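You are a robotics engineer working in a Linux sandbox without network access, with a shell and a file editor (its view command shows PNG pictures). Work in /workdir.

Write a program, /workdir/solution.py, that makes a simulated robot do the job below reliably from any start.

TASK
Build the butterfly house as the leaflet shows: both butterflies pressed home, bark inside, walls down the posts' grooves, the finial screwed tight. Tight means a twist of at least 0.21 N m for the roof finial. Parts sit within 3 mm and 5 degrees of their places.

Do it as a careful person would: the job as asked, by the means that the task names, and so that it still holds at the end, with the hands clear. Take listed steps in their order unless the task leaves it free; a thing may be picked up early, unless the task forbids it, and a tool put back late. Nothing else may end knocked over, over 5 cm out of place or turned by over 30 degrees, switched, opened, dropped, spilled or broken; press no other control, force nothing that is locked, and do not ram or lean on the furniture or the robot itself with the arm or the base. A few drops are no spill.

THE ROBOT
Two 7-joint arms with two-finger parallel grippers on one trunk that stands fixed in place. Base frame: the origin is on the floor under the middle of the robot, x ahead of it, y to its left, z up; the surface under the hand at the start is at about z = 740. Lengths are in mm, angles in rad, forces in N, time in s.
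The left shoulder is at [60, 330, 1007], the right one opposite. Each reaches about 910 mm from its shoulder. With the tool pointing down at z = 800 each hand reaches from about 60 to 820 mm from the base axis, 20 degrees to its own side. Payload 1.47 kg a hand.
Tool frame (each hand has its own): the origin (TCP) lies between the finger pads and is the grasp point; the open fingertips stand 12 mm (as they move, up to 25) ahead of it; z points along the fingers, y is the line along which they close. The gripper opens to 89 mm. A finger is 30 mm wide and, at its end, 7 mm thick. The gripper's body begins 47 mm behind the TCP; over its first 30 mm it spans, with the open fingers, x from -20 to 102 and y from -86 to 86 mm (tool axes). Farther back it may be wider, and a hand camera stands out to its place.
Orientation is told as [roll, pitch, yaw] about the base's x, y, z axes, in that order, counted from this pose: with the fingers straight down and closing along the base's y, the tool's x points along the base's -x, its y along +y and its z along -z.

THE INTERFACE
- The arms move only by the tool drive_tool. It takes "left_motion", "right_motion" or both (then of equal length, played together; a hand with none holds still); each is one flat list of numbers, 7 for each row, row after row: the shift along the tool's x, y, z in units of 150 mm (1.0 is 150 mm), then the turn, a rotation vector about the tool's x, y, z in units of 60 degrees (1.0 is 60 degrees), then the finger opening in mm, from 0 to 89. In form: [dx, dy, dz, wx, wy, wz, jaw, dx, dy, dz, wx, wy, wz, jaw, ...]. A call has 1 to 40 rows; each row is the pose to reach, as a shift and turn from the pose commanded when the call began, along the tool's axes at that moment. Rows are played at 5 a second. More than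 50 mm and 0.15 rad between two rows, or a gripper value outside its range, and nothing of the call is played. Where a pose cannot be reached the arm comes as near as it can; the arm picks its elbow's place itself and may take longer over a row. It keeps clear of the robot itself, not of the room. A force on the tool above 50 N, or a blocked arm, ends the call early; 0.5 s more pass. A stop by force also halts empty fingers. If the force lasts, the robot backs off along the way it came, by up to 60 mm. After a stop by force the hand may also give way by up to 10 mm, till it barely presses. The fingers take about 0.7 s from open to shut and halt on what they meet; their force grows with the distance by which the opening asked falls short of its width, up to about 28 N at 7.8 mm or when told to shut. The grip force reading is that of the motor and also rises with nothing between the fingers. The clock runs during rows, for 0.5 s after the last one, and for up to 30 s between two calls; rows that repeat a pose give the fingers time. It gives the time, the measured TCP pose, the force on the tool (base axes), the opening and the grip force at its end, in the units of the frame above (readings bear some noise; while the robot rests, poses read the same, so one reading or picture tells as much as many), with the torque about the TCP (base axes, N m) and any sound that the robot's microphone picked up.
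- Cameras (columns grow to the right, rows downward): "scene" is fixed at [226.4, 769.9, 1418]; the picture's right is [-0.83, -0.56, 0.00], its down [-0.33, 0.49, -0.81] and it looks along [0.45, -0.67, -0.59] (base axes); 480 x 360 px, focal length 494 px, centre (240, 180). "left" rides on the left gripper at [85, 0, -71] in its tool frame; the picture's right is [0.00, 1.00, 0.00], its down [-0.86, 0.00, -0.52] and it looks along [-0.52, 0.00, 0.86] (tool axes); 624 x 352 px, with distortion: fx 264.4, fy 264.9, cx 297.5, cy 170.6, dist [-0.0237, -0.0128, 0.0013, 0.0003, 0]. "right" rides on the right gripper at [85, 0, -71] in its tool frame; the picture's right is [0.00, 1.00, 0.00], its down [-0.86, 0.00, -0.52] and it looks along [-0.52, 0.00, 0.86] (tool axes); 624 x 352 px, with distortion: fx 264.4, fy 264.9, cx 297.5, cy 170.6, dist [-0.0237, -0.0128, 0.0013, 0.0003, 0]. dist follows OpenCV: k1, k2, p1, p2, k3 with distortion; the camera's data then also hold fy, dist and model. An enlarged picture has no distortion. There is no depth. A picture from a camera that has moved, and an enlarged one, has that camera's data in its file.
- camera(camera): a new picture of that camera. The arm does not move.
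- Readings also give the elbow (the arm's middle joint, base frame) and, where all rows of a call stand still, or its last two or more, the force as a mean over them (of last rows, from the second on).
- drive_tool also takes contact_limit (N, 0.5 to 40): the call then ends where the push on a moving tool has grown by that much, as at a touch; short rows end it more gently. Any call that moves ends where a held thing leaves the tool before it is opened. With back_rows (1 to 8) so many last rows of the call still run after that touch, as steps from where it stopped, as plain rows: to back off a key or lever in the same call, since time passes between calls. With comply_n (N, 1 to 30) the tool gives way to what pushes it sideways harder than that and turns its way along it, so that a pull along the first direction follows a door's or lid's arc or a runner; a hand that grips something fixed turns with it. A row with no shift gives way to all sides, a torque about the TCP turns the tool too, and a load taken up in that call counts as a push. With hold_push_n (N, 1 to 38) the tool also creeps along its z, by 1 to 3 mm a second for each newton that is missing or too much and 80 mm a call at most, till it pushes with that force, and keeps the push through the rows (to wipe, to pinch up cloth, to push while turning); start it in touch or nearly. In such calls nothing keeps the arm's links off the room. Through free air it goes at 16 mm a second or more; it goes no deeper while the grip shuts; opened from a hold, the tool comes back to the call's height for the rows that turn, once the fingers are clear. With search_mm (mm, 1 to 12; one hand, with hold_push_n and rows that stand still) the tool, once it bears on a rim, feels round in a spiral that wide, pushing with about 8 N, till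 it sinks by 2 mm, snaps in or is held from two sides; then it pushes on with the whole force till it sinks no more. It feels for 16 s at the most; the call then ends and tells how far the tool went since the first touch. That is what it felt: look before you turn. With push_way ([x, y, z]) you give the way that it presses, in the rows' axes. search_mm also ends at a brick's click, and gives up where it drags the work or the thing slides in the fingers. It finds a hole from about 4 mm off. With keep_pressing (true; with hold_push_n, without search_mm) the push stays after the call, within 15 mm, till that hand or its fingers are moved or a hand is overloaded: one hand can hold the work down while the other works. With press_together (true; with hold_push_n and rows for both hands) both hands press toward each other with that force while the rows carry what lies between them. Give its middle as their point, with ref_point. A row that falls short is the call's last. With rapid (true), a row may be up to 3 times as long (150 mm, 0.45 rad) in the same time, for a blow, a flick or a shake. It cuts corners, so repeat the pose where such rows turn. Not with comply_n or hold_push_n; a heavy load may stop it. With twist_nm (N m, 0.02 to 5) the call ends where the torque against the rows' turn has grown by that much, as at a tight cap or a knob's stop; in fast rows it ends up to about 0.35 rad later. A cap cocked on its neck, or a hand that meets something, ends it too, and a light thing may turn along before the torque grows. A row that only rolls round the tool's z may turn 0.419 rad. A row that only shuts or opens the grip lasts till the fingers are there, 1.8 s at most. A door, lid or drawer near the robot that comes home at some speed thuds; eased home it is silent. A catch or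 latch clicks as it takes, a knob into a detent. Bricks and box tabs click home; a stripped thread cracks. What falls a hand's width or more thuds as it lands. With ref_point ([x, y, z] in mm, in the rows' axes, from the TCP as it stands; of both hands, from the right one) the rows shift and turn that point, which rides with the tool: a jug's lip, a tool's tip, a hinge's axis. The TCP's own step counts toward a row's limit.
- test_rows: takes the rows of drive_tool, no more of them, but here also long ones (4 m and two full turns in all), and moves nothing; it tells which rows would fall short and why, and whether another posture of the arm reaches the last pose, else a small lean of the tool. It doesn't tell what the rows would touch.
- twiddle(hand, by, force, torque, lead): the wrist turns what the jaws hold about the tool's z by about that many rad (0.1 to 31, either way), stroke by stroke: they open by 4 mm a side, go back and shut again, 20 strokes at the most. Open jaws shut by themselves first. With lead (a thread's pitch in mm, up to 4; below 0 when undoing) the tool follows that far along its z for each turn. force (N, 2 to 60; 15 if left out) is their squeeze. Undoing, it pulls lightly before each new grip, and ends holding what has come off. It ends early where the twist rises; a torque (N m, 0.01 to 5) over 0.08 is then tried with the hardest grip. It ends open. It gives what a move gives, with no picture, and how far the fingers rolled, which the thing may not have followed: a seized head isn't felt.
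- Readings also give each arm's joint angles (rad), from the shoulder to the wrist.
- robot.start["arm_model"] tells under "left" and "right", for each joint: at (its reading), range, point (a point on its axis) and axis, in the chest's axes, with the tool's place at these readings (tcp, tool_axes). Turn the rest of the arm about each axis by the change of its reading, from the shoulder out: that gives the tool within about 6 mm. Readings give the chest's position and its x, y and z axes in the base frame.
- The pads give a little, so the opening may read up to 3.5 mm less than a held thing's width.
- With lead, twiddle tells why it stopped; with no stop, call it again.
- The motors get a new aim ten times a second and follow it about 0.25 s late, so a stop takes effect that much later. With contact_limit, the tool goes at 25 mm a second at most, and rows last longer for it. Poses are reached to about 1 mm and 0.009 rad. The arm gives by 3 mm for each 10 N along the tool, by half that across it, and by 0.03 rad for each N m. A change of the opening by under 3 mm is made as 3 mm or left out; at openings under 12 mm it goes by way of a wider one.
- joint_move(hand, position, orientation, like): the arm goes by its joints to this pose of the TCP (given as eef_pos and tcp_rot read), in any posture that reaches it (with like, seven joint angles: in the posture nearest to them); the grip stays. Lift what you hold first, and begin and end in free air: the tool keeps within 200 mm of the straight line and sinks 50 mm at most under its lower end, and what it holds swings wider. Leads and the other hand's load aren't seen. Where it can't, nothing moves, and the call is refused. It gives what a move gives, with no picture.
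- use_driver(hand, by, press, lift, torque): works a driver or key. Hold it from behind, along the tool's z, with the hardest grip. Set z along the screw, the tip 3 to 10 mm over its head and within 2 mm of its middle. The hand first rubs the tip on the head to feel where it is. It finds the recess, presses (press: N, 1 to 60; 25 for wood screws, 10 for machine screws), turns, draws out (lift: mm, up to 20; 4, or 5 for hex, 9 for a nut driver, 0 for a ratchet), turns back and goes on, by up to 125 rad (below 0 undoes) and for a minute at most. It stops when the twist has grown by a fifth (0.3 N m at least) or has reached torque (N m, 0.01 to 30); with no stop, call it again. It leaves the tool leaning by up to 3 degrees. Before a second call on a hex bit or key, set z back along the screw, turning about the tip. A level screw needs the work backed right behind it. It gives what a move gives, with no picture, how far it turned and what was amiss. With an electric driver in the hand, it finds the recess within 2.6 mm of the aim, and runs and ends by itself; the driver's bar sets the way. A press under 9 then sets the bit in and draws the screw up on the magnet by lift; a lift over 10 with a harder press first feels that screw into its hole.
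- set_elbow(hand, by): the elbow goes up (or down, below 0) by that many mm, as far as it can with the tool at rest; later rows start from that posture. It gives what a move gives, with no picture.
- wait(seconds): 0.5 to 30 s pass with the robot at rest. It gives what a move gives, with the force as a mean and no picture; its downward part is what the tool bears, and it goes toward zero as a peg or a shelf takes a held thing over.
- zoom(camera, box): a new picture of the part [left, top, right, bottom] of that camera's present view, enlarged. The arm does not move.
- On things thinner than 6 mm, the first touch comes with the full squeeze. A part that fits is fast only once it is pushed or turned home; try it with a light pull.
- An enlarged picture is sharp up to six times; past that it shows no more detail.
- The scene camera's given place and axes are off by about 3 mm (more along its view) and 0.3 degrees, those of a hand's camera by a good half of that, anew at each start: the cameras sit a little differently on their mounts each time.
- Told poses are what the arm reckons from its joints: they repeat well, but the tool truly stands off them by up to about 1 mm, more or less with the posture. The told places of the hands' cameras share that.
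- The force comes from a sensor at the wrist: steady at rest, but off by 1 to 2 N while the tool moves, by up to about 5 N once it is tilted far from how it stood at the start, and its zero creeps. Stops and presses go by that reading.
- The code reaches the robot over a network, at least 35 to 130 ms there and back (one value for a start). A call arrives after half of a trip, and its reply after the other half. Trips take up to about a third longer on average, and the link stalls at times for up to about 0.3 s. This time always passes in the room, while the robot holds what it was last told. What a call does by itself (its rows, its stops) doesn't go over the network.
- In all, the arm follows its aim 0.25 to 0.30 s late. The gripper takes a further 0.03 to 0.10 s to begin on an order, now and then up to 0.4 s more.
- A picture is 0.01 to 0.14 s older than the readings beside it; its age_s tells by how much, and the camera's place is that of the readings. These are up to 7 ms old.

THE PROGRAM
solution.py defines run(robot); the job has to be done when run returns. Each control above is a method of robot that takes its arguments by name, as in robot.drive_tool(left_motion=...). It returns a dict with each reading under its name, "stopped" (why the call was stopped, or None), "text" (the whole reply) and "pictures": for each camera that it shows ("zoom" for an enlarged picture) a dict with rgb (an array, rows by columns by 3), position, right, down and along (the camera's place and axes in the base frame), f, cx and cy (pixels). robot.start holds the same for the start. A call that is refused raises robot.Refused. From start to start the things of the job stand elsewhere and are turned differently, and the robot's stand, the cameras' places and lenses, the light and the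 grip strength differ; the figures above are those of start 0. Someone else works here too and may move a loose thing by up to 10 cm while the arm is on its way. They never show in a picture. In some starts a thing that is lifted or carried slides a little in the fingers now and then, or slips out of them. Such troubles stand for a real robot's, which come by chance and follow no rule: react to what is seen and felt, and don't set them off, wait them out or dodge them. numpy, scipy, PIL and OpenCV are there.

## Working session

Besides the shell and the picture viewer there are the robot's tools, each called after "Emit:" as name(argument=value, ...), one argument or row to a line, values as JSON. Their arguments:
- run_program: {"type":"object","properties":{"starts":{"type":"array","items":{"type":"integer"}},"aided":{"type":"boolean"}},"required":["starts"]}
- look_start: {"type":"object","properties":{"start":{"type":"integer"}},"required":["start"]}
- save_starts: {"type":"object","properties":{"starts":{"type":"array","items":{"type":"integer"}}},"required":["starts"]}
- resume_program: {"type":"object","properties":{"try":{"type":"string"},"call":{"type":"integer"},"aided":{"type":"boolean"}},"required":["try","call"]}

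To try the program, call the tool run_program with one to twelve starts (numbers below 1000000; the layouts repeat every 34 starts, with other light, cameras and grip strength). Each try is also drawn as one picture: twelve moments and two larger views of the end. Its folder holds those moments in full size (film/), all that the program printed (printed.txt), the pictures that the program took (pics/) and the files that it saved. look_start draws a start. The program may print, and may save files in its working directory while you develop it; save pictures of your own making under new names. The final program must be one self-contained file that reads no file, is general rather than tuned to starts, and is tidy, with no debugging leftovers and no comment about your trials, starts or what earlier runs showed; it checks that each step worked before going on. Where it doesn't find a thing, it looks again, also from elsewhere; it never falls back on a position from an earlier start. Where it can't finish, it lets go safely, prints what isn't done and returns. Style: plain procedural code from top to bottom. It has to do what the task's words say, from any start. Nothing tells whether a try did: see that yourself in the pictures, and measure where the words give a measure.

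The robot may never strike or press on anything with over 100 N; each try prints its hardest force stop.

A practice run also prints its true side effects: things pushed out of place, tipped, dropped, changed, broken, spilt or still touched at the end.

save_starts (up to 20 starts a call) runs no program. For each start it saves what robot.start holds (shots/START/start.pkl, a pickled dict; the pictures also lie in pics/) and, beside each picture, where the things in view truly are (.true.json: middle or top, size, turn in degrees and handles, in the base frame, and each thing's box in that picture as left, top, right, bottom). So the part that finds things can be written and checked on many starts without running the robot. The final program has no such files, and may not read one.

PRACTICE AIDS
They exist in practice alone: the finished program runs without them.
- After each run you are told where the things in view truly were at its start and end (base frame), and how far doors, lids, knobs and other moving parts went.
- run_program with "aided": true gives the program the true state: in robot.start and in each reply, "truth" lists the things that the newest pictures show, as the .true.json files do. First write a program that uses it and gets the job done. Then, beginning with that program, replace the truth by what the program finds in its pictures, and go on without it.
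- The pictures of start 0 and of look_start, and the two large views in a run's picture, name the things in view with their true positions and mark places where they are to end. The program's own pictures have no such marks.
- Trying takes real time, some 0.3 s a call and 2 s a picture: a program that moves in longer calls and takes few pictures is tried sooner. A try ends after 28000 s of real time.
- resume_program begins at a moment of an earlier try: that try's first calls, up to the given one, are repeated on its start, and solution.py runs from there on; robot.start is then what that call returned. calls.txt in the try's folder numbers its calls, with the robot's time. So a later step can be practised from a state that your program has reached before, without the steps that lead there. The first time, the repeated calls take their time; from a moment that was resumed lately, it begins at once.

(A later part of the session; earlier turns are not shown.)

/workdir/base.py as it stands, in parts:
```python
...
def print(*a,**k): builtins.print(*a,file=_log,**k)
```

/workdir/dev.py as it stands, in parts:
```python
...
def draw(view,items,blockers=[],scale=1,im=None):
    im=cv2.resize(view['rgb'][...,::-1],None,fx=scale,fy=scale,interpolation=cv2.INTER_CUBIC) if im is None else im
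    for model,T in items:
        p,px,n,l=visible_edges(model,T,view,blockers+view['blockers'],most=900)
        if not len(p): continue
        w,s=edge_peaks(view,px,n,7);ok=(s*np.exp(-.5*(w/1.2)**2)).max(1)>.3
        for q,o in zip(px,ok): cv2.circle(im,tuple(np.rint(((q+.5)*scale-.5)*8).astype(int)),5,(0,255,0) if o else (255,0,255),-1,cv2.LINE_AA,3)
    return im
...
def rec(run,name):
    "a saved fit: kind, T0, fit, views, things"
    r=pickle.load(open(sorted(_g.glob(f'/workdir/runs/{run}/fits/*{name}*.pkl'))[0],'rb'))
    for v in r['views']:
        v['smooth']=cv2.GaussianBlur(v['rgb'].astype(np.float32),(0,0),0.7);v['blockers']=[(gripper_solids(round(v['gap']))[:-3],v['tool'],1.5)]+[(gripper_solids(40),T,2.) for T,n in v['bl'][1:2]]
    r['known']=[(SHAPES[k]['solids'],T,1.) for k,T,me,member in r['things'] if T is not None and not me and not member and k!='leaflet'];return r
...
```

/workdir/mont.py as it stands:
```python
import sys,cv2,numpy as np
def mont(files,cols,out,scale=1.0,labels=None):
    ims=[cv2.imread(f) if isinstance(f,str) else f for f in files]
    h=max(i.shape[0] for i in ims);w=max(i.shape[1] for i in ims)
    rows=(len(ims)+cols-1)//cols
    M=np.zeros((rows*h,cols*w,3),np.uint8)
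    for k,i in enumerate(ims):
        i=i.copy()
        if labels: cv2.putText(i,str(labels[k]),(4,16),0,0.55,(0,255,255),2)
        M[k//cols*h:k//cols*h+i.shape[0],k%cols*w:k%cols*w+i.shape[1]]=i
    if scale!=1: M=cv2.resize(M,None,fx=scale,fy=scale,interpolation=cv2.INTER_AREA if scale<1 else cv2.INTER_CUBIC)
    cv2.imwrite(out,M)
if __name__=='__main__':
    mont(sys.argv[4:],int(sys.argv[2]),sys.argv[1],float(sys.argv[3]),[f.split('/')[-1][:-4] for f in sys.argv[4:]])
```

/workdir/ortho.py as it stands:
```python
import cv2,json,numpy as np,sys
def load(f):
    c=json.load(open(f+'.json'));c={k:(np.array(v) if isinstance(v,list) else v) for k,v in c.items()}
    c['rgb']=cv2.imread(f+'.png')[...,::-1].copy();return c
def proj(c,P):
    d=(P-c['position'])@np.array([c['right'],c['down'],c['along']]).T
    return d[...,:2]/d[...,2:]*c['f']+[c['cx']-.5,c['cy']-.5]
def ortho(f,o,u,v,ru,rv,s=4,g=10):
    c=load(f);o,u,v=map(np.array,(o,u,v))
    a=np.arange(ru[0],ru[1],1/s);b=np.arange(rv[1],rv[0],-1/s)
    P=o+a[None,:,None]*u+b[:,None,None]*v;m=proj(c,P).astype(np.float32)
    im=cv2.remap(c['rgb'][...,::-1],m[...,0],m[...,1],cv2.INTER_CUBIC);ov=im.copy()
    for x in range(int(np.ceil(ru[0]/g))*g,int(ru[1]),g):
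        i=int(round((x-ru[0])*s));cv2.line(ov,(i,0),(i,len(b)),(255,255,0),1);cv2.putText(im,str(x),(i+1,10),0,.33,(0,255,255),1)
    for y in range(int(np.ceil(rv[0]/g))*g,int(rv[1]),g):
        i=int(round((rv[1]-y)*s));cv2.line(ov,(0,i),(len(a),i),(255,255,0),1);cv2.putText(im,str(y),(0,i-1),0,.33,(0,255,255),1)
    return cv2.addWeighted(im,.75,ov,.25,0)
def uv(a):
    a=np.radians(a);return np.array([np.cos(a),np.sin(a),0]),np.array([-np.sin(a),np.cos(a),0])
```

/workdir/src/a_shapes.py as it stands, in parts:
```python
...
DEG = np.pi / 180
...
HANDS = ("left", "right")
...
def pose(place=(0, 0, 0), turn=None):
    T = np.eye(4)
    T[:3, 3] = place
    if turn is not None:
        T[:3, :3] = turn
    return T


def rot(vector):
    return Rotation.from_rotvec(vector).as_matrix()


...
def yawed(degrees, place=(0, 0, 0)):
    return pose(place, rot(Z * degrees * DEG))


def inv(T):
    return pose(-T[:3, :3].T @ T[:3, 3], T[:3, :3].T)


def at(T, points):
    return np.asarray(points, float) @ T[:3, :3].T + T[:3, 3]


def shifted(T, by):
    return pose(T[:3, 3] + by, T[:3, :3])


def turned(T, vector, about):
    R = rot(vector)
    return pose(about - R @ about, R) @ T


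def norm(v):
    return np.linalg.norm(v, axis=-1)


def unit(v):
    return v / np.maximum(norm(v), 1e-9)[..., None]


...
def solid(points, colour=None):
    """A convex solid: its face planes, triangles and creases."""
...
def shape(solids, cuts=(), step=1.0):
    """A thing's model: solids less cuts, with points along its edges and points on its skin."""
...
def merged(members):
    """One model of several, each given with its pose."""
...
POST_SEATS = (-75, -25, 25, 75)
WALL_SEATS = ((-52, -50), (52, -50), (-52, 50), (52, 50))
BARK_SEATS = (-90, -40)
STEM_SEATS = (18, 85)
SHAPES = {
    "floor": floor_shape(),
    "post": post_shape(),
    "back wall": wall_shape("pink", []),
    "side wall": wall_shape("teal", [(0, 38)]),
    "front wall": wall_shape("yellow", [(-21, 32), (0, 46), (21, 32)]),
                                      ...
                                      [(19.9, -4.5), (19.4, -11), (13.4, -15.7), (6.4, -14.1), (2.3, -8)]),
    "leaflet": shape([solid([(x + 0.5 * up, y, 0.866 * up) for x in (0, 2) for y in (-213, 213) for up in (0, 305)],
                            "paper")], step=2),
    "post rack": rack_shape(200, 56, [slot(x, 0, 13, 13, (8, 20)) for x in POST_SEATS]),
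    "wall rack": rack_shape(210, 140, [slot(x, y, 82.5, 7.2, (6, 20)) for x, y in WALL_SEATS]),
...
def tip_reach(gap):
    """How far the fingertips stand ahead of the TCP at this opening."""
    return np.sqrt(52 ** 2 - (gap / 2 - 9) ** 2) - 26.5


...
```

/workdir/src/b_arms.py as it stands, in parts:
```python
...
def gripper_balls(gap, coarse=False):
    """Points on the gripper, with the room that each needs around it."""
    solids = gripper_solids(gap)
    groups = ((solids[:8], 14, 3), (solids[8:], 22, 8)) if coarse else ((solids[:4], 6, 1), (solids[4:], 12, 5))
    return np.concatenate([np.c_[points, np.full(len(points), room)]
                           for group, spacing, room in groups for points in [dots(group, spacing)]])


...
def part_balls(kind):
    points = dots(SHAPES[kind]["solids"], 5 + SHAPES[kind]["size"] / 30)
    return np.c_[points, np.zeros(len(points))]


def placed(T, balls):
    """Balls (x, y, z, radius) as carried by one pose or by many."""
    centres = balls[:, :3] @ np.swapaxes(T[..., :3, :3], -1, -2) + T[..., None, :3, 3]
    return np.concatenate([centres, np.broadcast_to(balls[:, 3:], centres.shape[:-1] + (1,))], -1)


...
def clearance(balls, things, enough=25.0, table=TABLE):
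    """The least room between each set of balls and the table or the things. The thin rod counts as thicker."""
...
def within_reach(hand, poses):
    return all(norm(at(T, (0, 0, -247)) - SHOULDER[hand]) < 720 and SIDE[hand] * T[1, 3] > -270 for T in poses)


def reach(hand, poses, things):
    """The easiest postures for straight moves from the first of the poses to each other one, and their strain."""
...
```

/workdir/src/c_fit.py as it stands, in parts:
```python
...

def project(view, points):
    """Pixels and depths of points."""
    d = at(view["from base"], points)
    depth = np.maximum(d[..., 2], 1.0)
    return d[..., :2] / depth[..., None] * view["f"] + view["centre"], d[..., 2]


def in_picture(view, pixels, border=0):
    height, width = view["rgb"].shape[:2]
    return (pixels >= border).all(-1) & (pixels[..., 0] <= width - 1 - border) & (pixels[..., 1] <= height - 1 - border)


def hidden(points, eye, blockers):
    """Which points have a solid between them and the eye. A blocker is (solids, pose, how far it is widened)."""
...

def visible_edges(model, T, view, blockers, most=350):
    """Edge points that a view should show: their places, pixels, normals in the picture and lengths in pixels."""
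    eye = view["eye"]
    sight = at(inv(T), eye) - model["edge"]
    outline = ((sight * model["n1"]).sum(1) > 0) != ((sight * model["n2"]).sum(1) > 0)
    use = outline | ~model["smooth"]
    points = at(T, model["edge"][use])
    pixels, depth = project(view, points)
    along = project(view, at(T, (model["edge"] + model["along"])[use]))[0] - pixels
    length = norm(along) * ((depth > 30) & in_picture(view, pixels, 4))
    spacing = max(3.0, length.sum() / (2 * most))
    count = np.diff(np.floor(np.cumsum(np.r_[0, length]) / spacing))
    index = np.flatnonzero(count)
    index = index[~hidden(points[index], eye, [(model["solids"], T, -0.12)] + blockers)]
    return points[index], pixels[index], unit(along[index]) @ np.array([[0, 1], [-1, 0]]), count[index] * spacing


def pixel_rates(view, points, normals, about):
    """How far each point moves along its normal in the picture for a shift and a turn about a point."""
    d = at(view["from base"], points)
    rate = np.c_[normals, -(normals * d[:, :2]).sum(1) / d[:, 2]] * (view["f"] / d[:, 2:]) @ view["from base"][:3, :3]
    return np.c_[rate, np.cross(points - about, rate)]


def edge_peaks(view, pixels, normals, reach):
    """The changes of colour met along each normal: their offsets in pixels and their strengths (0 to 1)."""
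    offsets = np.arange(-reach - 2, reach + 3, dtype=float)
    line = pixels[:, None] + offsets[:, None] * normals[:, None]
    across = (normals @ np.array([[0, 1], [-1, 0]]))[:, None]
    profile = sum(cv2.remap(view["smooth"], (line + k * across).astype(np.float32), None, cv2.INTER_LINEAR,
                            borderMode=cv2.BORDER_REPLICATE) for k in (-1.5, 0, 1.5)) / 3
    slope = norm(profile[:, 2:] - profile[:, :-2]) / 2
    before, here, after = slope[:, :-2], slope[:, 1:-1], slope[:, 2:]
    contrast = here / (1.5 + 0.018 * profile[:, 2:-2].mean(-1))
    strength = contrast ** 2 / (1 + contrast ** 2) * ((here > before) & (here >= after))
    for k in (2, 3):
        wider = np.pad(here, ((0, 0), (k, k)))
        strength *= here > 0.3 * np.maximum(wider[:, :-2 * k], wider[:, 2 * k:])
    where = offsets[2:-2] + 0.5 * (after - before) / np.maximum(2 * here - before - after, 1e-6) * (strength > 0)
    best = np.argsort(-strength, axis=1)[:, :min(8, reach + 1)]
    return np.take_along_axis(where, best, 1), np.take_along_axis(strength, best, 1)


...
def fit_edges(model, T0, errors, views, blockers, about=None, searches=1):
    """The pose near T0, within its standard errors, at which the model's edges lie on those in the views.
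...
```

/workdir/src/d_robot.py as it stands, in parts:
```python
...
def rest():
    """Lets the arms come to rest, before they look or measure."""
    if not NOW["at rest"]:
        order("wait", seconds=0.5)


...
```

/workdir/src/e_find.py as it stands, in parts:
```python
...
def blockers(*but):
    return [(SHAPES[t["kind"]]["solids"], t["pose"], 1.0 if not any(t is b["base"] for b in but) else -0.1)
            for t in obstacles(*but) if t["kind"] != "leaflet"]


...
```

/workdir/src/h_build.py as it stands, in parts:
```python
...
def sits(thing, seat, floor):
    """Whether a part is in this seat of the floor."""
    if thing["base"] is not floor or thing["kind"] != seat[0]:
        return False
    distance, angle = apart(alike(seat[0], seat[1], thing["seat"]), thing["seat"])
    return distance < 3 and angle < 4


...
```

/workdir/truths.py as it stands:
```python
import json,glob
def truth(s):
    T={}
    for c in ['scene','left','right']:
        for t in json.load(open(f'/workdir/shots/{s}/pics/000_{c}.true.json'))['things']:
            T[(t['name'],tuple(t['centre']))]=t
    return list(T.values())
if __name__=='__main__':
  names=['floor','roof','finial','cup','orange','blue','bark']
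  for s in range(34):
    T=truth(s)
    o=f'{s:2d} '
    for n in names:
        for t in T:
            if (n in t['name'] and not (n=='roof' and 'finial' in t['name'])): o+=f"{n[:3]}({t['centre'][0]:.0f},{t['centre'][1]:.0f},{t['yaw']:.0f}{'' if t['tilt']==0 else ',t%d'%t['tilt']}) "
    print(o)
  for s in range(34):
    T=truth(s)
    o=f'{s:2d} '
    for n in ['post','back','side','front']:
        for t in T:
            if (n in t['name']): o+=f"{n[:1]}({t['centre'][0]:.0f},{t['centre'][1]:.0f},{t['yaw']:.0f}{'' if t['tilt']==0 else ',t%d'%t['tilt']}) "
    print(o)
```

View /workdir/tmp/a.png

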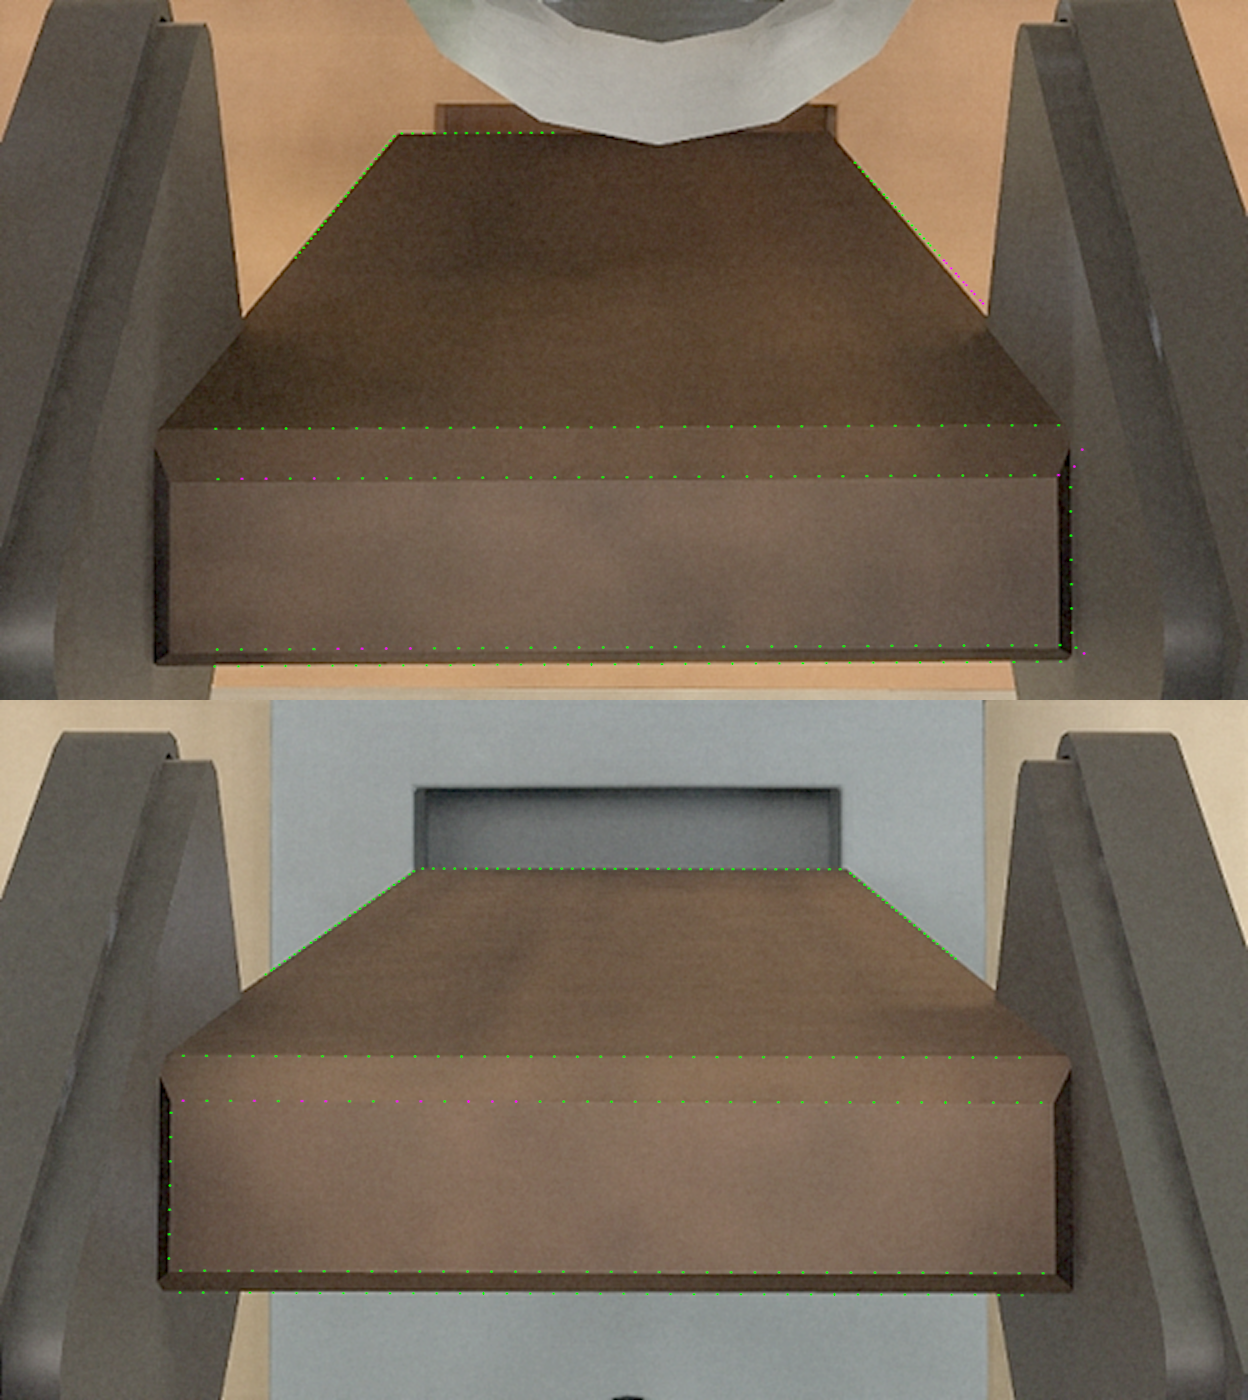

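```bash
cd /workdir && cp -r src tmp/src_bak2 && python3 - <<'E'
import re
p='src/c_fit.py';s=open(p).read()
old=s[s.index('def visible_edges'):s.index('def pixel_rates')]
new='''def visible_edges(model, T, view, blockers, most=350):
    """Edge points that a view should show: their places, pixels, normals in the picture and lengths.

    Lengths in the picture count in steps of one pixel, or of FINEST mm where that is more; a normal is one step long."""
    eye = view["eye"]
    sight = at(inv(T), eye) - model["edge"]
    outline = ((sight * model["n1"]).sum(1) > 0) != ((sight * model["n2"]).sum(1) > 0)
    use = outline | ~model["smooth"]
    points = at(T, model["edge"][use])
    pixels, depth = project(view, points)
    step = np.maximum(1, FINEST * view["f"] / depth.clip(30))
    along = project(view, at(T, (model["edge"] + model["along"])[use]))[0] - pixels
    length = norm(along) / step * ((depth > 30) & in_picture(view, pixels, 4))
    spacing = max(3.0, length.sum() / (2 * most))
    count = np.diff(np.floor(np.cumsum(np.r_[0, length]) / spacing))
    index = np.flatnonzero(count)
    index = index[~hidden(points[index], eye, [(model["solids"], T, -0.12)] + blockers)]
    normals = unit(along[index]) @ np.array([[0, 1], [-1, 0]]) * step[index, None]
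    return points[index], pixels[index], normals, count[index] * spacing


'''
s=s.replace(old,new)
s=s.replace('''    d = at(view["from base"], points)
    rate = np.c_[normals,''','''    d, normals = at(view["from base"], points), normals / norm(normals)[:, None] ** 2
    rate = np.c_[normals,''')
s=s.replace('''def project(view, points):''','''FINEST = 0.17


def project(view, points):''',1)
s=s.replace("their offsets in pixels and","their offsets in steps and")
open(p,'w').write(s)
E
cat > t14.py <<'E'
"re-run saved held fits"
from dev import *
import glob,dev
kinds=sys.argv[1].split(',')
for run in sys.argv[2:]:
  for f in sorted(glob.glob(f'runs/{run}/fits/*refit_held*.pkl'))[:int(os.environ.get('N',16))]:
    r=rec(run,os.path.basename(f)[:-4]);k=r['kind']
    if k not in kinds: continue
    U=r['views'][0]['tool'];axes=np.kron(np.eye(2),U[:3,:3]);o=[];t0=time.time()
    for w in(1,4):
        e=axes@np.diag([1.5*w,1,1.5*w,.7*DEG,2*w*DEG,1.5*DEG]);g=fit_edges(SHAPES[k],r['T0'],e,r['views'],r['known'],at(U,(0,0,14)),2);o.append('%.2f %s'%(g['match'],(g['pose']-r['fit']['pose'])[:3,3].round(1)))
    print(os.path.basename(f)[:4],k,len(r['views']),'old %.2f'%r['fit']['match'],*o,'%.1fs'%(time.time()-t0))
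E
N=28 OMP_NUM_THREADS=1 python3 t14.py bark,post 016_start2
```

```text
0264 bark 3 old 0.72 0.71 [-0.  0. -0.] 0.72 [-0.  0. -0.] 0.3s
0270 bark 3 old 0.71 0.71 [-0. -0. -0.] 0.71 [-0.  0. -0.] 0.3s
0299 bark 3 old 0.85 0.90 [ 0.  -0.  -0.1] 0.90 [ 0.  -0.  -0.1] 0.3s
0305 bark 3 old 0.81 0.81 [ 0. -0. -0.] 0.80 [-0.4  1.7  0.9] 0.2s
0324 bark 3 old 0.79 0.87 [-0.  -0.  -0.2] 0.88 [-0.  -0.  -0.1] 0.3s
0330 bark 3 old 0.80 0.89 [-0.   0.   0.1] 0.89 [-0.   0.   0.1] 0.3s
0362 bark 3 old 0.73 0.49 [-1.2  6.7 -2.2] 0.76 [-1.1  6.6 -2.1] 0.3s
0370 bark 3 old 0.70 0.75 [-0.1 -0.   0.1] 0.75 [-0.1 -0.   0. ] 0.3s
0376 bark 3 old 0.68 0.77 [-0.  0. -0.] 0.77 [-0.   0.  -0.1] 0.3s
0404 bark 3 old 0.81 0.85 [-0.7  3.6 -1.1] 0.85 [-0.6  3.  -1. ] 0.3s
0414 bark 3 old 0.77 0.88 [ 0.7 -6.4 -0.9] 0.88 [ 0.7 -6.4 -0.9] 0.3s
0420 bark 3 old 0.81 0.78 [-0.6  8.5 -0.2] 0.89 [ 0.1 -0.1 -1. ] 0.3s
0426 bark 3 old 0.78 0.88 [ 0.  -0.  -0.4] 0.88 [ 0.  -0.  -0.5] 0.3s
0455 bark 3 old 0.78 0.88 [-0.5  2.6 -1. ] 0.88 [-0.5  2.5 -1.1] 0.3s
```

```bash
cd /workdir && cat > t15.py <<'E'
from dev import *
ims=[]
for name in sys.argv[2:]:
    r=rec(sys.argv[1],name+'_refit_held');U=r['views'][0]['tool'];k=r['kind'];axes=np.kron(np.eye(2),U[:3,:3])
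    f=max((fit_edges(SHAPES[k],r['T0'],axes@np.diag([1.5*w,1,1.5*w,.7*DEG,2*w*DEG,1.5*DEG]),r['views'],r['known'],at(U,(0,0,14)),2) for w in (1,4,4)),key=lambda f:f['match'])
    print(name,f['match'])
    ims.append(np.hstack([draw(v,[(SHAPES[k],f['pose'])],r['known']) for v in r['views'][1:3]]))
im=np.vstack(ims);cv2.imwrite('tmp/a.png',(255*(im/255.)**.7).astype(np.uint8))
E
python3 t15.py 016_start2 0264 0370 0305
```

```text
0264 0.7156447351978633
0370 0.7517112586955946
0305 0.806689066309387
```

View /workdir/tmp/a.png

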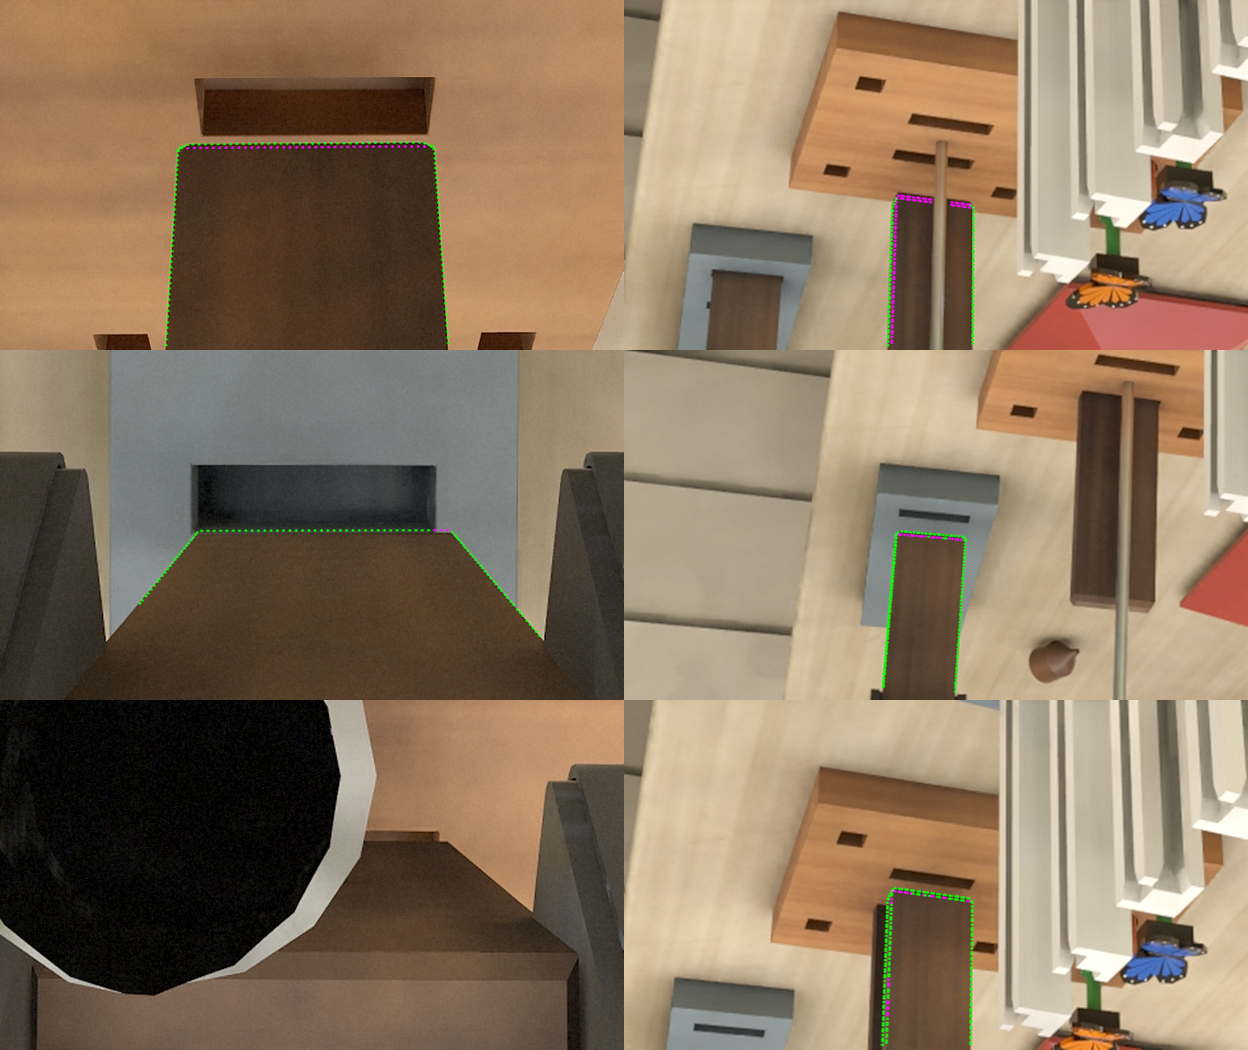

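```bash
cd /workdir && grep -h PUSHED runs/01[56]*/log.txt; cat t6.py; cat > src/f_plan.py <<'E'


# ---------------------------------------------------------------- choosing grasps and places to change grip

# A handle: its centre, the axis along which the jaws close, the width there, and pairs of the tool's lean about that
# axis and how far the fingertips go past the centre. The shallow ones are for a part that lies flat.
HANDLES = {
    "floor": [((0, 0, 218), rot(Z * a * DEG) @ X, 6, ((0, 18), (20, 16), (-20, 16))) for a in (60, 90, 120)],
    "post": [((0, 0, z), axis, 20, [(side * lean, depth) for lean, depth in leans for side in (-1, 1) if lean or side > 0])
             for axis in (X, Y) for z, leans in ((137, ((0, 16), (22, 14), (45, 12))),
                                                 (128, ((45, -2), (65, 2), (90, 7.5))), (75, ((90, 7.5),)))],
    **dict.fromkeys(WALLS, [((0, 0, 129), X, 80, ((0, 9), (20, 7), (40, 5), (60, 5))),
                            ((0, 0, 129), X, 80, ((90, 1.5), (70, -3), (50, -9))), ((0, 0, 60), X, 80, ((90, 1.5),))]),
    "bark": [((0, 0, 101), X, 40, ((0, 14), (20, 13), (35, 12), (50, 10), (70, 10), (90, 3), (65, -2.7), (45, -8.7))),
             ((10, 0, 104), Y, 10, ((35, 10), (50, 10), (70, 10))), ((0, 0, 62), X, 40, ((90, 3),))],
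    "roof": [((0, 0, 60), X, 32, ((0, 11), (20, 6), (35, 2)))],
    "cup": [((0, 0, 22), X, 30, ((0, 7), (20, 2), (45, 2), (70, 4), (90, 10), (110, 4), (135, 2))),
            ((0, 0, 10), X, 30, ((135, 6), (180, 12)))],
    "finial": [((0, 0, 11), X, 28.6, ((0, 8), (70, 7), (90, 8), (110, 7), (130, 3))),
               ((0, 0, 15), X, 28.6, ((30, 5), (45, 2), (60, 4)))],
    **dict.fromkeys(BUTTERFLIES, [((0, 4, 54), X, 47.5, [(lean, 8) for lean in range(-100, 81, 20)]),
                                  ((0, 0, 33), X, 14, ((-90, 6), (90, 6), (-110, 5))),
                                  ((0, 1, 52), Y, 33.5, ((0, 12), (-20, 12), (20, 12), (-80, 6), (80, 6)))]),
}
BACK_OFF = 60
RISE = 35


@functools.cache
def grasps(kind):
    """The ways to hold a part: the tool's pose in the part's frame, the openings, and how awkward that is."""
    found = []
    for centre, axis, width, leans in HANDLES[kind]:
        for (lean, depth), side in itertools.product(leans, (1, -1)):
            if lean == 0 and side < 0 and kind in SYMMETRY:
                continue
            z = rot(axis * lean * DEG) @ -Z
            H = pose(centre + z * (depth - tip_reach(width)), np.c_[np.cross(side * axis, z), side * axis, z])
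            foot = at(inv(H @ CAMERA), (0, 0, 0))
            hidden_foot = abs(foot[1]) > 0.6 * foot[2] or unit(at(H, CAMERA[:3, 3]))[2] > np.cos(12 * DEG)
            found.append(dict(tool=H, width=width, open=min(89, round(width) + 14), lean=abs(lean), number=len(found),
                              cost=abs(lean) / 25 + 1.5 * hidden_foot + max(0, -depth) / 4))
    return found


def held_grasp(thing):
    return dict(thing["grasp"], tool=inv(thing["grip"]))


def spot(kind, T, base, sunk, drops=(0,)):
    """A place for a part: its alike poses, what it sits in and how deep. Drops are heights to let it slide from."""
    turns = np.arange(0, 360, 360 / SYMMETRY.get(kind, 1))
    if len(turns) > 4 and abs(T[2, 2]) < 0.8:
        turns = np.add.outer((0, 180), (0, -12, 12, -24, 24)).ravel() - np.arctan2(T[2, 0], T[2, 1]) / DEG
    poses = [T @ yawed(turn) for turn in turns]
    if kind in ("bark", "back wall") and T[2, 2] < 0.8:
        poses += [upended(kind, U) for U in poses]
    return dict(poses=poses, base=base, sunk=sunk, drops=drops)


def present_spot(thing):
    deep = thing["base"] is not None and thing["base"]["kind"] == "floor" and thing["kind"] in ("roof", "finial")
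    return spot(thing["kind"], thing["pose"], thing["base"], TABLE + 244 - thing["pose"][2, 3] if deep else 10)


def tool_path(grasp, T, rise):
    """The tool's poses at a part, backed off from it and raised with it."""
    U = T @ grasp["tool"]
    return [U, U @ pose((0, 0, -BACK_OFF)), shifted(U, rise * Z)]


def room_for(grasp, path, others):
    """The least room that the gripper has along such a path."""
    there, back, raised = path
    opened = np.array([shifted(there, k * (back - there)[:3, 3]) for k in (0, 0.3, 0.6, 1)])
    shut = np.array([shifted(there, k * (raised - there)[:3, 3]) for k in (0, 0.15, 0.5, 1)])
    room = clearance(placed(opened[0], gripper_balls(grasp["open"])), others, 6.0)
    if room > -3:
        room = min(clearance(placed(poses, gripper_balls(gap)), others, 6.0).min()
                   for poses, gap in ((opened, grasp["open"]), (shut, round(grasp["width"]))))
    return room


def foot_of(kind, T):
    corners = SHAPES[kind]["corners"]
    return at(T, corners[corners[:, 2] < 15])


def way_at(thing, place, hand, grasp):
    """The best way for a hand to take or leave a part at a place with a grasp, or None."""
    others, ways = obstacles(thing, *members(thing)), []
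    for T in place["poses"]:
        if (T @ grasp["tool"])[2, 2] > 0.2:
            continue
        for drop in place["drops"]:
            path = tool_path(grasp, shifted(T, drop * Z), place["sunk"] + RISE - drop)
            if not within_reach(hand, path):
                break
            room = room_for(grasp, path, others)
            if room > 0:
                arm = reach(hand, path, others)
                if arm:
                    mouth = foot_of(thing["kind"], shifted(T, (place["sunk"] + 10) * Z))[::3]
                    unseen = hidden(mouth, at(path[2], CAMERA[:3, 3]), blockers(thing)).mean() if place["base"] else 0
                    ways.append(dict(hand=hand, grasp=grasp, pose=T, drop=drop, postures=arm[0], place=place,
                                     cost=arm[1] + grasp["cost"] / 2 + 2 / (room + 1) + drop / 20 + 2 * unseen
                                     + 2 * thing["failed"].count((hand, grasp["number"]))))
                break
    return cheapest(ways)


def cost(chain):
    return sum(way["cost"] for way in chain)


def cheapest(ways):
    return min(filter(None, ways), key=lambda way: way["cost"], default=None)


def is_free(thing, T, base):
    """Whether a part has room at this pose in a base."""
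    others = [t for t in obstacles(thing, base) if t["base"] is not base]
    return clearance(placed(T, part_balls(thing["kind"])), others, 1.0, -np.inf) > 0 \
        and all(norm((t["pose"] - T)[:3, 3]) > 8 for t in members(base) if t is not thing)


def table_spots(thing, rest, others, count):
    """The roomiest spots on the table for a part that rests in this way."""
    grid = np.array(list(itertools.product(range(470, 760, 25), range(-450, 451, 25), [TABLE])))
    balls = placed(np.array([shifted(rest, point) for point in grid]), part_balls(thing["kind"])[::3])
    room = clearance(balls, others, 75.0, -np.inf)
    merit = room - np.abs(grid[:, 1]) / 20 - np.abs(grid[:, 0] - 560) / 10
    merit[(room < 15) | (balls[..., 0].min(1) < 425)] = -np.inf
    for _ in range(count):
        if np.isfinite(merit.max()):
            best = grid[merit.argmax()]
            merit[norm(grid - best) < 130] = -np.inf
            yield spot(thing["kind"], shifted(rest, best), None, 0)


def standing_places(thing, *reserved):
    """Free seats in the racks and free spots on the table where a part can be stood and taken anew."""
    kind, places = thing["kind"], []
    yaws = range(0, 360, {"post": 90, **dict.fromkeys(BUTTERFLIES, 45)}.get(kind, 360))
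    for rack in things_of(*SEATS):
        for kinds, seat in SEATS[rack["kind"]] if rack["pose"] is not None else ():
            if kind in kinds and is_free(thing, rack["pose"] @ seat, rack):
                places += [spot(kind, rack["pose"] @ seat @ yawed(yaw), rack, 20 - seat[2, 3]) for yaw in yaws]
    if kind in ("cup", "finial", "roof"):
        places += table_spots(thing, np.eye(4), obstacles(thing) + list(reserved), 4)
    return places


def lying_places(thing, *reserved):
    """Free spots on the table where a part can be laid and taken anew."""
    kind, others = thing["kind"], obstacles(thing) + list(reserved)
    rests = [resting(kind, *rest) for rest in RESTS.get(kind, ()) if 0 < rest[0] < 180]
    rests = sorted(rests, key=lambda rest: -rest[2, :3] @ thing["pose"][2, :3])[:1]
    return [place for rest in rests for yaw in range(0, 360, 45) for place in table_spots(thing, yawed(yaw) @ rest, others, 3)]


def will_do(kind, grasp):
    """Whether a grasp serves for a part's last move: the finial is turned, a butterfly pressed."""
    if kind in BUTTERFLIES:
        return grasp["width"] == 33.5 and grasp["lean"] < 30
    return kind != "finial" or grasp["tool"][2, 2] < -np.cos(4 * DEG)


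def moves_to(thing, places):
    """All single moves that bring a part to one of these places."""
    picks = filter(None, (way_at(thing, present_spot(thing), hand, grasp) for hand in HANDS for grasp in grasps(thing["kind"])))
    return [(pick, drop) for pick in picks for place in places
            for drop in [way_at(thing, place, pick["hand"], pick["grasp"])] if drop]


def route(thing, goal, direct):
    """The cheapest way to bring a part to its goal, in three moves at most: a list of (way to take, way to leave)."""
    kind = thing["kind"]
    places = [present_spot(thing), goal]
    holds = [(hand, grasp) for hand in HANDS for grasp in grasps(kind)] \
        + ([(thing["held"], held_grasp(thing))] if thing["held"] else [])

    @functools.cache
    def way(place, hold):
        if place == 0 and thing["held"]:
            return dict(cost=0) if hold == len(holds) - 1 else None
        return way_at(thing, places[place], *holds[hold])

    def extended(chains, wanted):
        longer = {}
        for place in range(2, len(places)):
            arrivals = [chain + [way(place, hold)] for hold, chain in chains.items() if way(place, hold)]
            for hold in wanted if arrivals else ():
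                if way(place, hold):
                    chain = min(arrivals, key=cost) + [way(place, hold)]
                    longer[hold] = min(longer.get(hold, chain), chain, key=cost)
        return longer

    fresh = range(2 * len(grasps(kind)))
    last = [hold for hold, (hand, grasp) in enumerate(holds)
            if will_do(kind, grasp) and thing["failed"].count((hand, grasp["number"])) < 2 and way(1, hold)]
    first = {hold: [way(0, hold)] for hold in range(len(holds)) if last and way(0, hold)}
    ends = {hold: chain for hold, chain in first.items() if hold in last}
    for more in (standing_places, lying_places) if first and not direct else ():
        if not ends:
            places += more(thing)
            ends = extended(first, [hold for hold in last if hold in fresh])
    if first and not direct and not ends:
        ends = extended(extended(first, [hold for hold in fresh if hold not in first]), [hold for hold in last if hold in fresh])
    chain = min((chain + [way(1, hold)] for hold, chain in ends.items()), key=cost, default=[])
    return list(zip(chain[::2], chain[1::2]))


def goal_for(seat, floor):
    kind, T, sunk = seat
    return spot(kind, floor["pose"] @ T, floor, sunk, (33, 39, 46) if kind in WALLS else (0,))
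E
python3 - <<'E'
p='/workdir/src/a_shapes.py';s=open(p).read()
a=s.index('    "leaflet": shape(');b=s.index('    "post rack"')
s=s[:a]+'''    "leaflet": shape([solid([(x + 0.5 * up, y, 0.866 * up) for x in (0, 200) for y in (-900, 900) for up in (0, 310)],
                            "paper")], step=50),
'''+s[b:]
s+='''

# ---------------------------------------------------------------- the things of the job

WALLS = ("side wall", "back wall", "front wall")
BUTTERFLIES = ("orange butterfly", "blue butterfly")
SMALL = ("cup", "finial", *BUTTERFLIES)
SYMMETRY = {**dict.fromkeys(WALLS, 2), "bark": 2, "roof": 4, "cup": 12, "finial": 12}
# For each rack: the kinds that a seat takes, and where such a part sits.
SEATS = {"post rack": [(("post",), pose((x, 0, 9))) for x in POST_SEATS],
         "wall rack": [(WALLS, pose((x, y, 6.5))) for x, y in WALL_SEATS],
         "bark rack": [(("bark",), yawed(90, (x, 0, 8))) for x in BARK_SEATS]
         + [(BUTTERFLIES, pose((x, 0, 9))) for x in STEM_SEATS]}
STOCK = {"post rack": ["post"] * 4, "wall rack": ["side wall", "front wall", "back wall", "side wall"], "bark rack": ["bark"] * 2}
BIG = ("floor", "roof", *SEATS)
# How a loose part may rest: its tilt and its roll about its own axis.
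RESTS = {"cup": ((0, 0), (90, 0), (180, 0)), "finial": ((91, 0), (0, 0), (122, 0)),
         "post": ((90, 0),), "bark": ((90, 0), (90, 90)), **dict.fromkeys(WALLS, ((90, 0),)),
         **dict.fromkeys(BUTTERFLIES, ((80, 0), (75, 180), (70, 90), (70, -90), (180, 0)))}
# The leaflet's steps. A seat: the kind of part, its pose on the floor and how deep it goes in.
STEPS = (
    [("cup", pose((0, -98, 8)), 12), ("orange butterfly", pose((-52, -108, 9.5)), 11), ("blue butterfly", pose((52, -108, 9.5)), 11)],
    [("bark", yawed(90, (x, 0, 8)), 12) for x in (-19, 19)],
    [("post", yawed(yaw) @ pose((-45, -45, 9)), 11) for yaw in (0, 90, 180, 270)],
    [("side wall", yawed(90, (x, 0, 20)), 150) for x in (-45, 45)] + [("back wall", pose((0, 45, 20)), 150)],
    [("front wall", pose((0, -45, 20)), 150)],
    [("roof", pose((0, 0, 163)), 81)],
    [("finial", pose((0, 0, 233)), 11)],
)
NOW = {}


def add_thing(kind, T=None, base=None, seat=None):
    NOW["things"].append(dict(kind=kind, pose=T, base=base, seat=seat, held=None, done=False, failed=(), hint=None))
    return NOW["things"][-1]


def things_of(*kinds):
    return [t for t in NOW["things"] if t["kind"] in kinds]


def members(base):
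    return [t for t in NOW["things"] if base is not None and t["base"] is base]


def obstacles(*but):
    return [t for t in NOW["things"] if t["pose"] is not None and not t["held"] and not any(t is b for b in but)]


def load(hand):
    return next((t for t in NOW["things"] if t["held"] == hand), None)


def set_pose(thing, T):
    """Notes where a thing is; whatever sits in it goes along."""
    for member in members(thing):
        member["pose"] = None if T is None else T @ member["seat"]
    thing["pose"] = T


def seat_in(thing, base, T):
    thing.update(base=base, seat=inv(base["pose"]) @ T if base else None, held=None)
    set_pose(thing, T)


def model_of(thing):
    """A thing's model, together with whatever sits in it."""
    parts = [(SHAPES[t["kind"]], t["seat"]) for t in members(thing)]
    return merged([(SHAPES[thing["kind"]], np.eye(4))] + parts) if parts else SHAPES[thing["kind"]]


def resting(kind, tilt, roll):
    """The pose of a part at rest, counted from the spot on the table under its middle."""
    R = rot(X * tilt * DEG) @ rot(Z * roll * DEG)
    middle = R @ SHAPES[kind]["middle"]
    return pose((-middle[0], -middle[1], -(SHAPES[kind]["corners"] @ R.T)[:, 2].min()), R)


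def upended(kind, T):
    return T @ turned(np.eye(4), Y * np.pi, SHAPES[kind]["middle"])


def alike(kind, T, other):
    """Of the poses that are as good as T, the one nearest to another pose."""
    if kind in ("bark", "back wall") and T[:3, 2] @ other[:3, 2] < 0:
        T = upended(kind, T)
    step = 360 / SYMMETRY.get(kind, 1) if SYMMETRY.get(kind, 1) <= 4 else 0.1
    R = (inv(T) @ other)[:2, :2]
    return T @ yawed(round(np.arctan2(R[1, 0] - R[0, 1], R.trace()) / DEG / step) * step)
'''
open(p,'w').write(s)
E
```

```text
 212.2 PUSHED 56.0994677029978 snap
 317.3 PUSHED 55.842384170437754 snap
 217.2 PUSHED 55.93425135096288 snap
 316.2 PUSHED 55.618138080471 snap
 188.2 PUSHED 55.2844789123335 snap
 282.7 PUSHED 55.40916719232041 snap
 181.5 PUSHED 55.142178957212536 snap
import dev
from dev import *
from truths import truth
for s in map(int,sys.argv[1:]):
    world(truth(s));fl=things_of('floor')[0];t0=time.time();out=[]
    m,mv=rehearse(fl,fl['pose']);best=(m+.5*(fl['pose'][0,3]>595),mv,fl['pose']);out.append(m)
    for T in itertools.islice(floor_spots(fl),12):
        if best[0]>0:
            r=rehearse(fl,T);out.append(r[0]);best=min(best,(*r,T),key=lambda o:o[0])
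    for t,a,b in best[1]: seat_in(t,b['place']['base'],b['pose'])
    o=[]
    for step in STEPS:
        while found:=next_route(open_seats(step,fl),fl):
            t,seat,r=found;seat_in(t,fl,fl['pose']@seat[1]);t['done']=True
            o.append(seat[0][:2]+':'+'>'.join(a['hand'][0]+str(a['grasp']['lean']) for a,b in r))
        o+=[x[0].upper() for x in open_seats(step,fl)]
    print(s,'%.0fs'%(time.time()-t0),out,ypr(best[2])[[0,1,3]].round().astype(int),[m[0]['kind'][:3] for m in best[1]],' '.join(x for x in o if '>' in x or x.isupper() or int(x.split(':')[1][1:])>22),flush=True)
```

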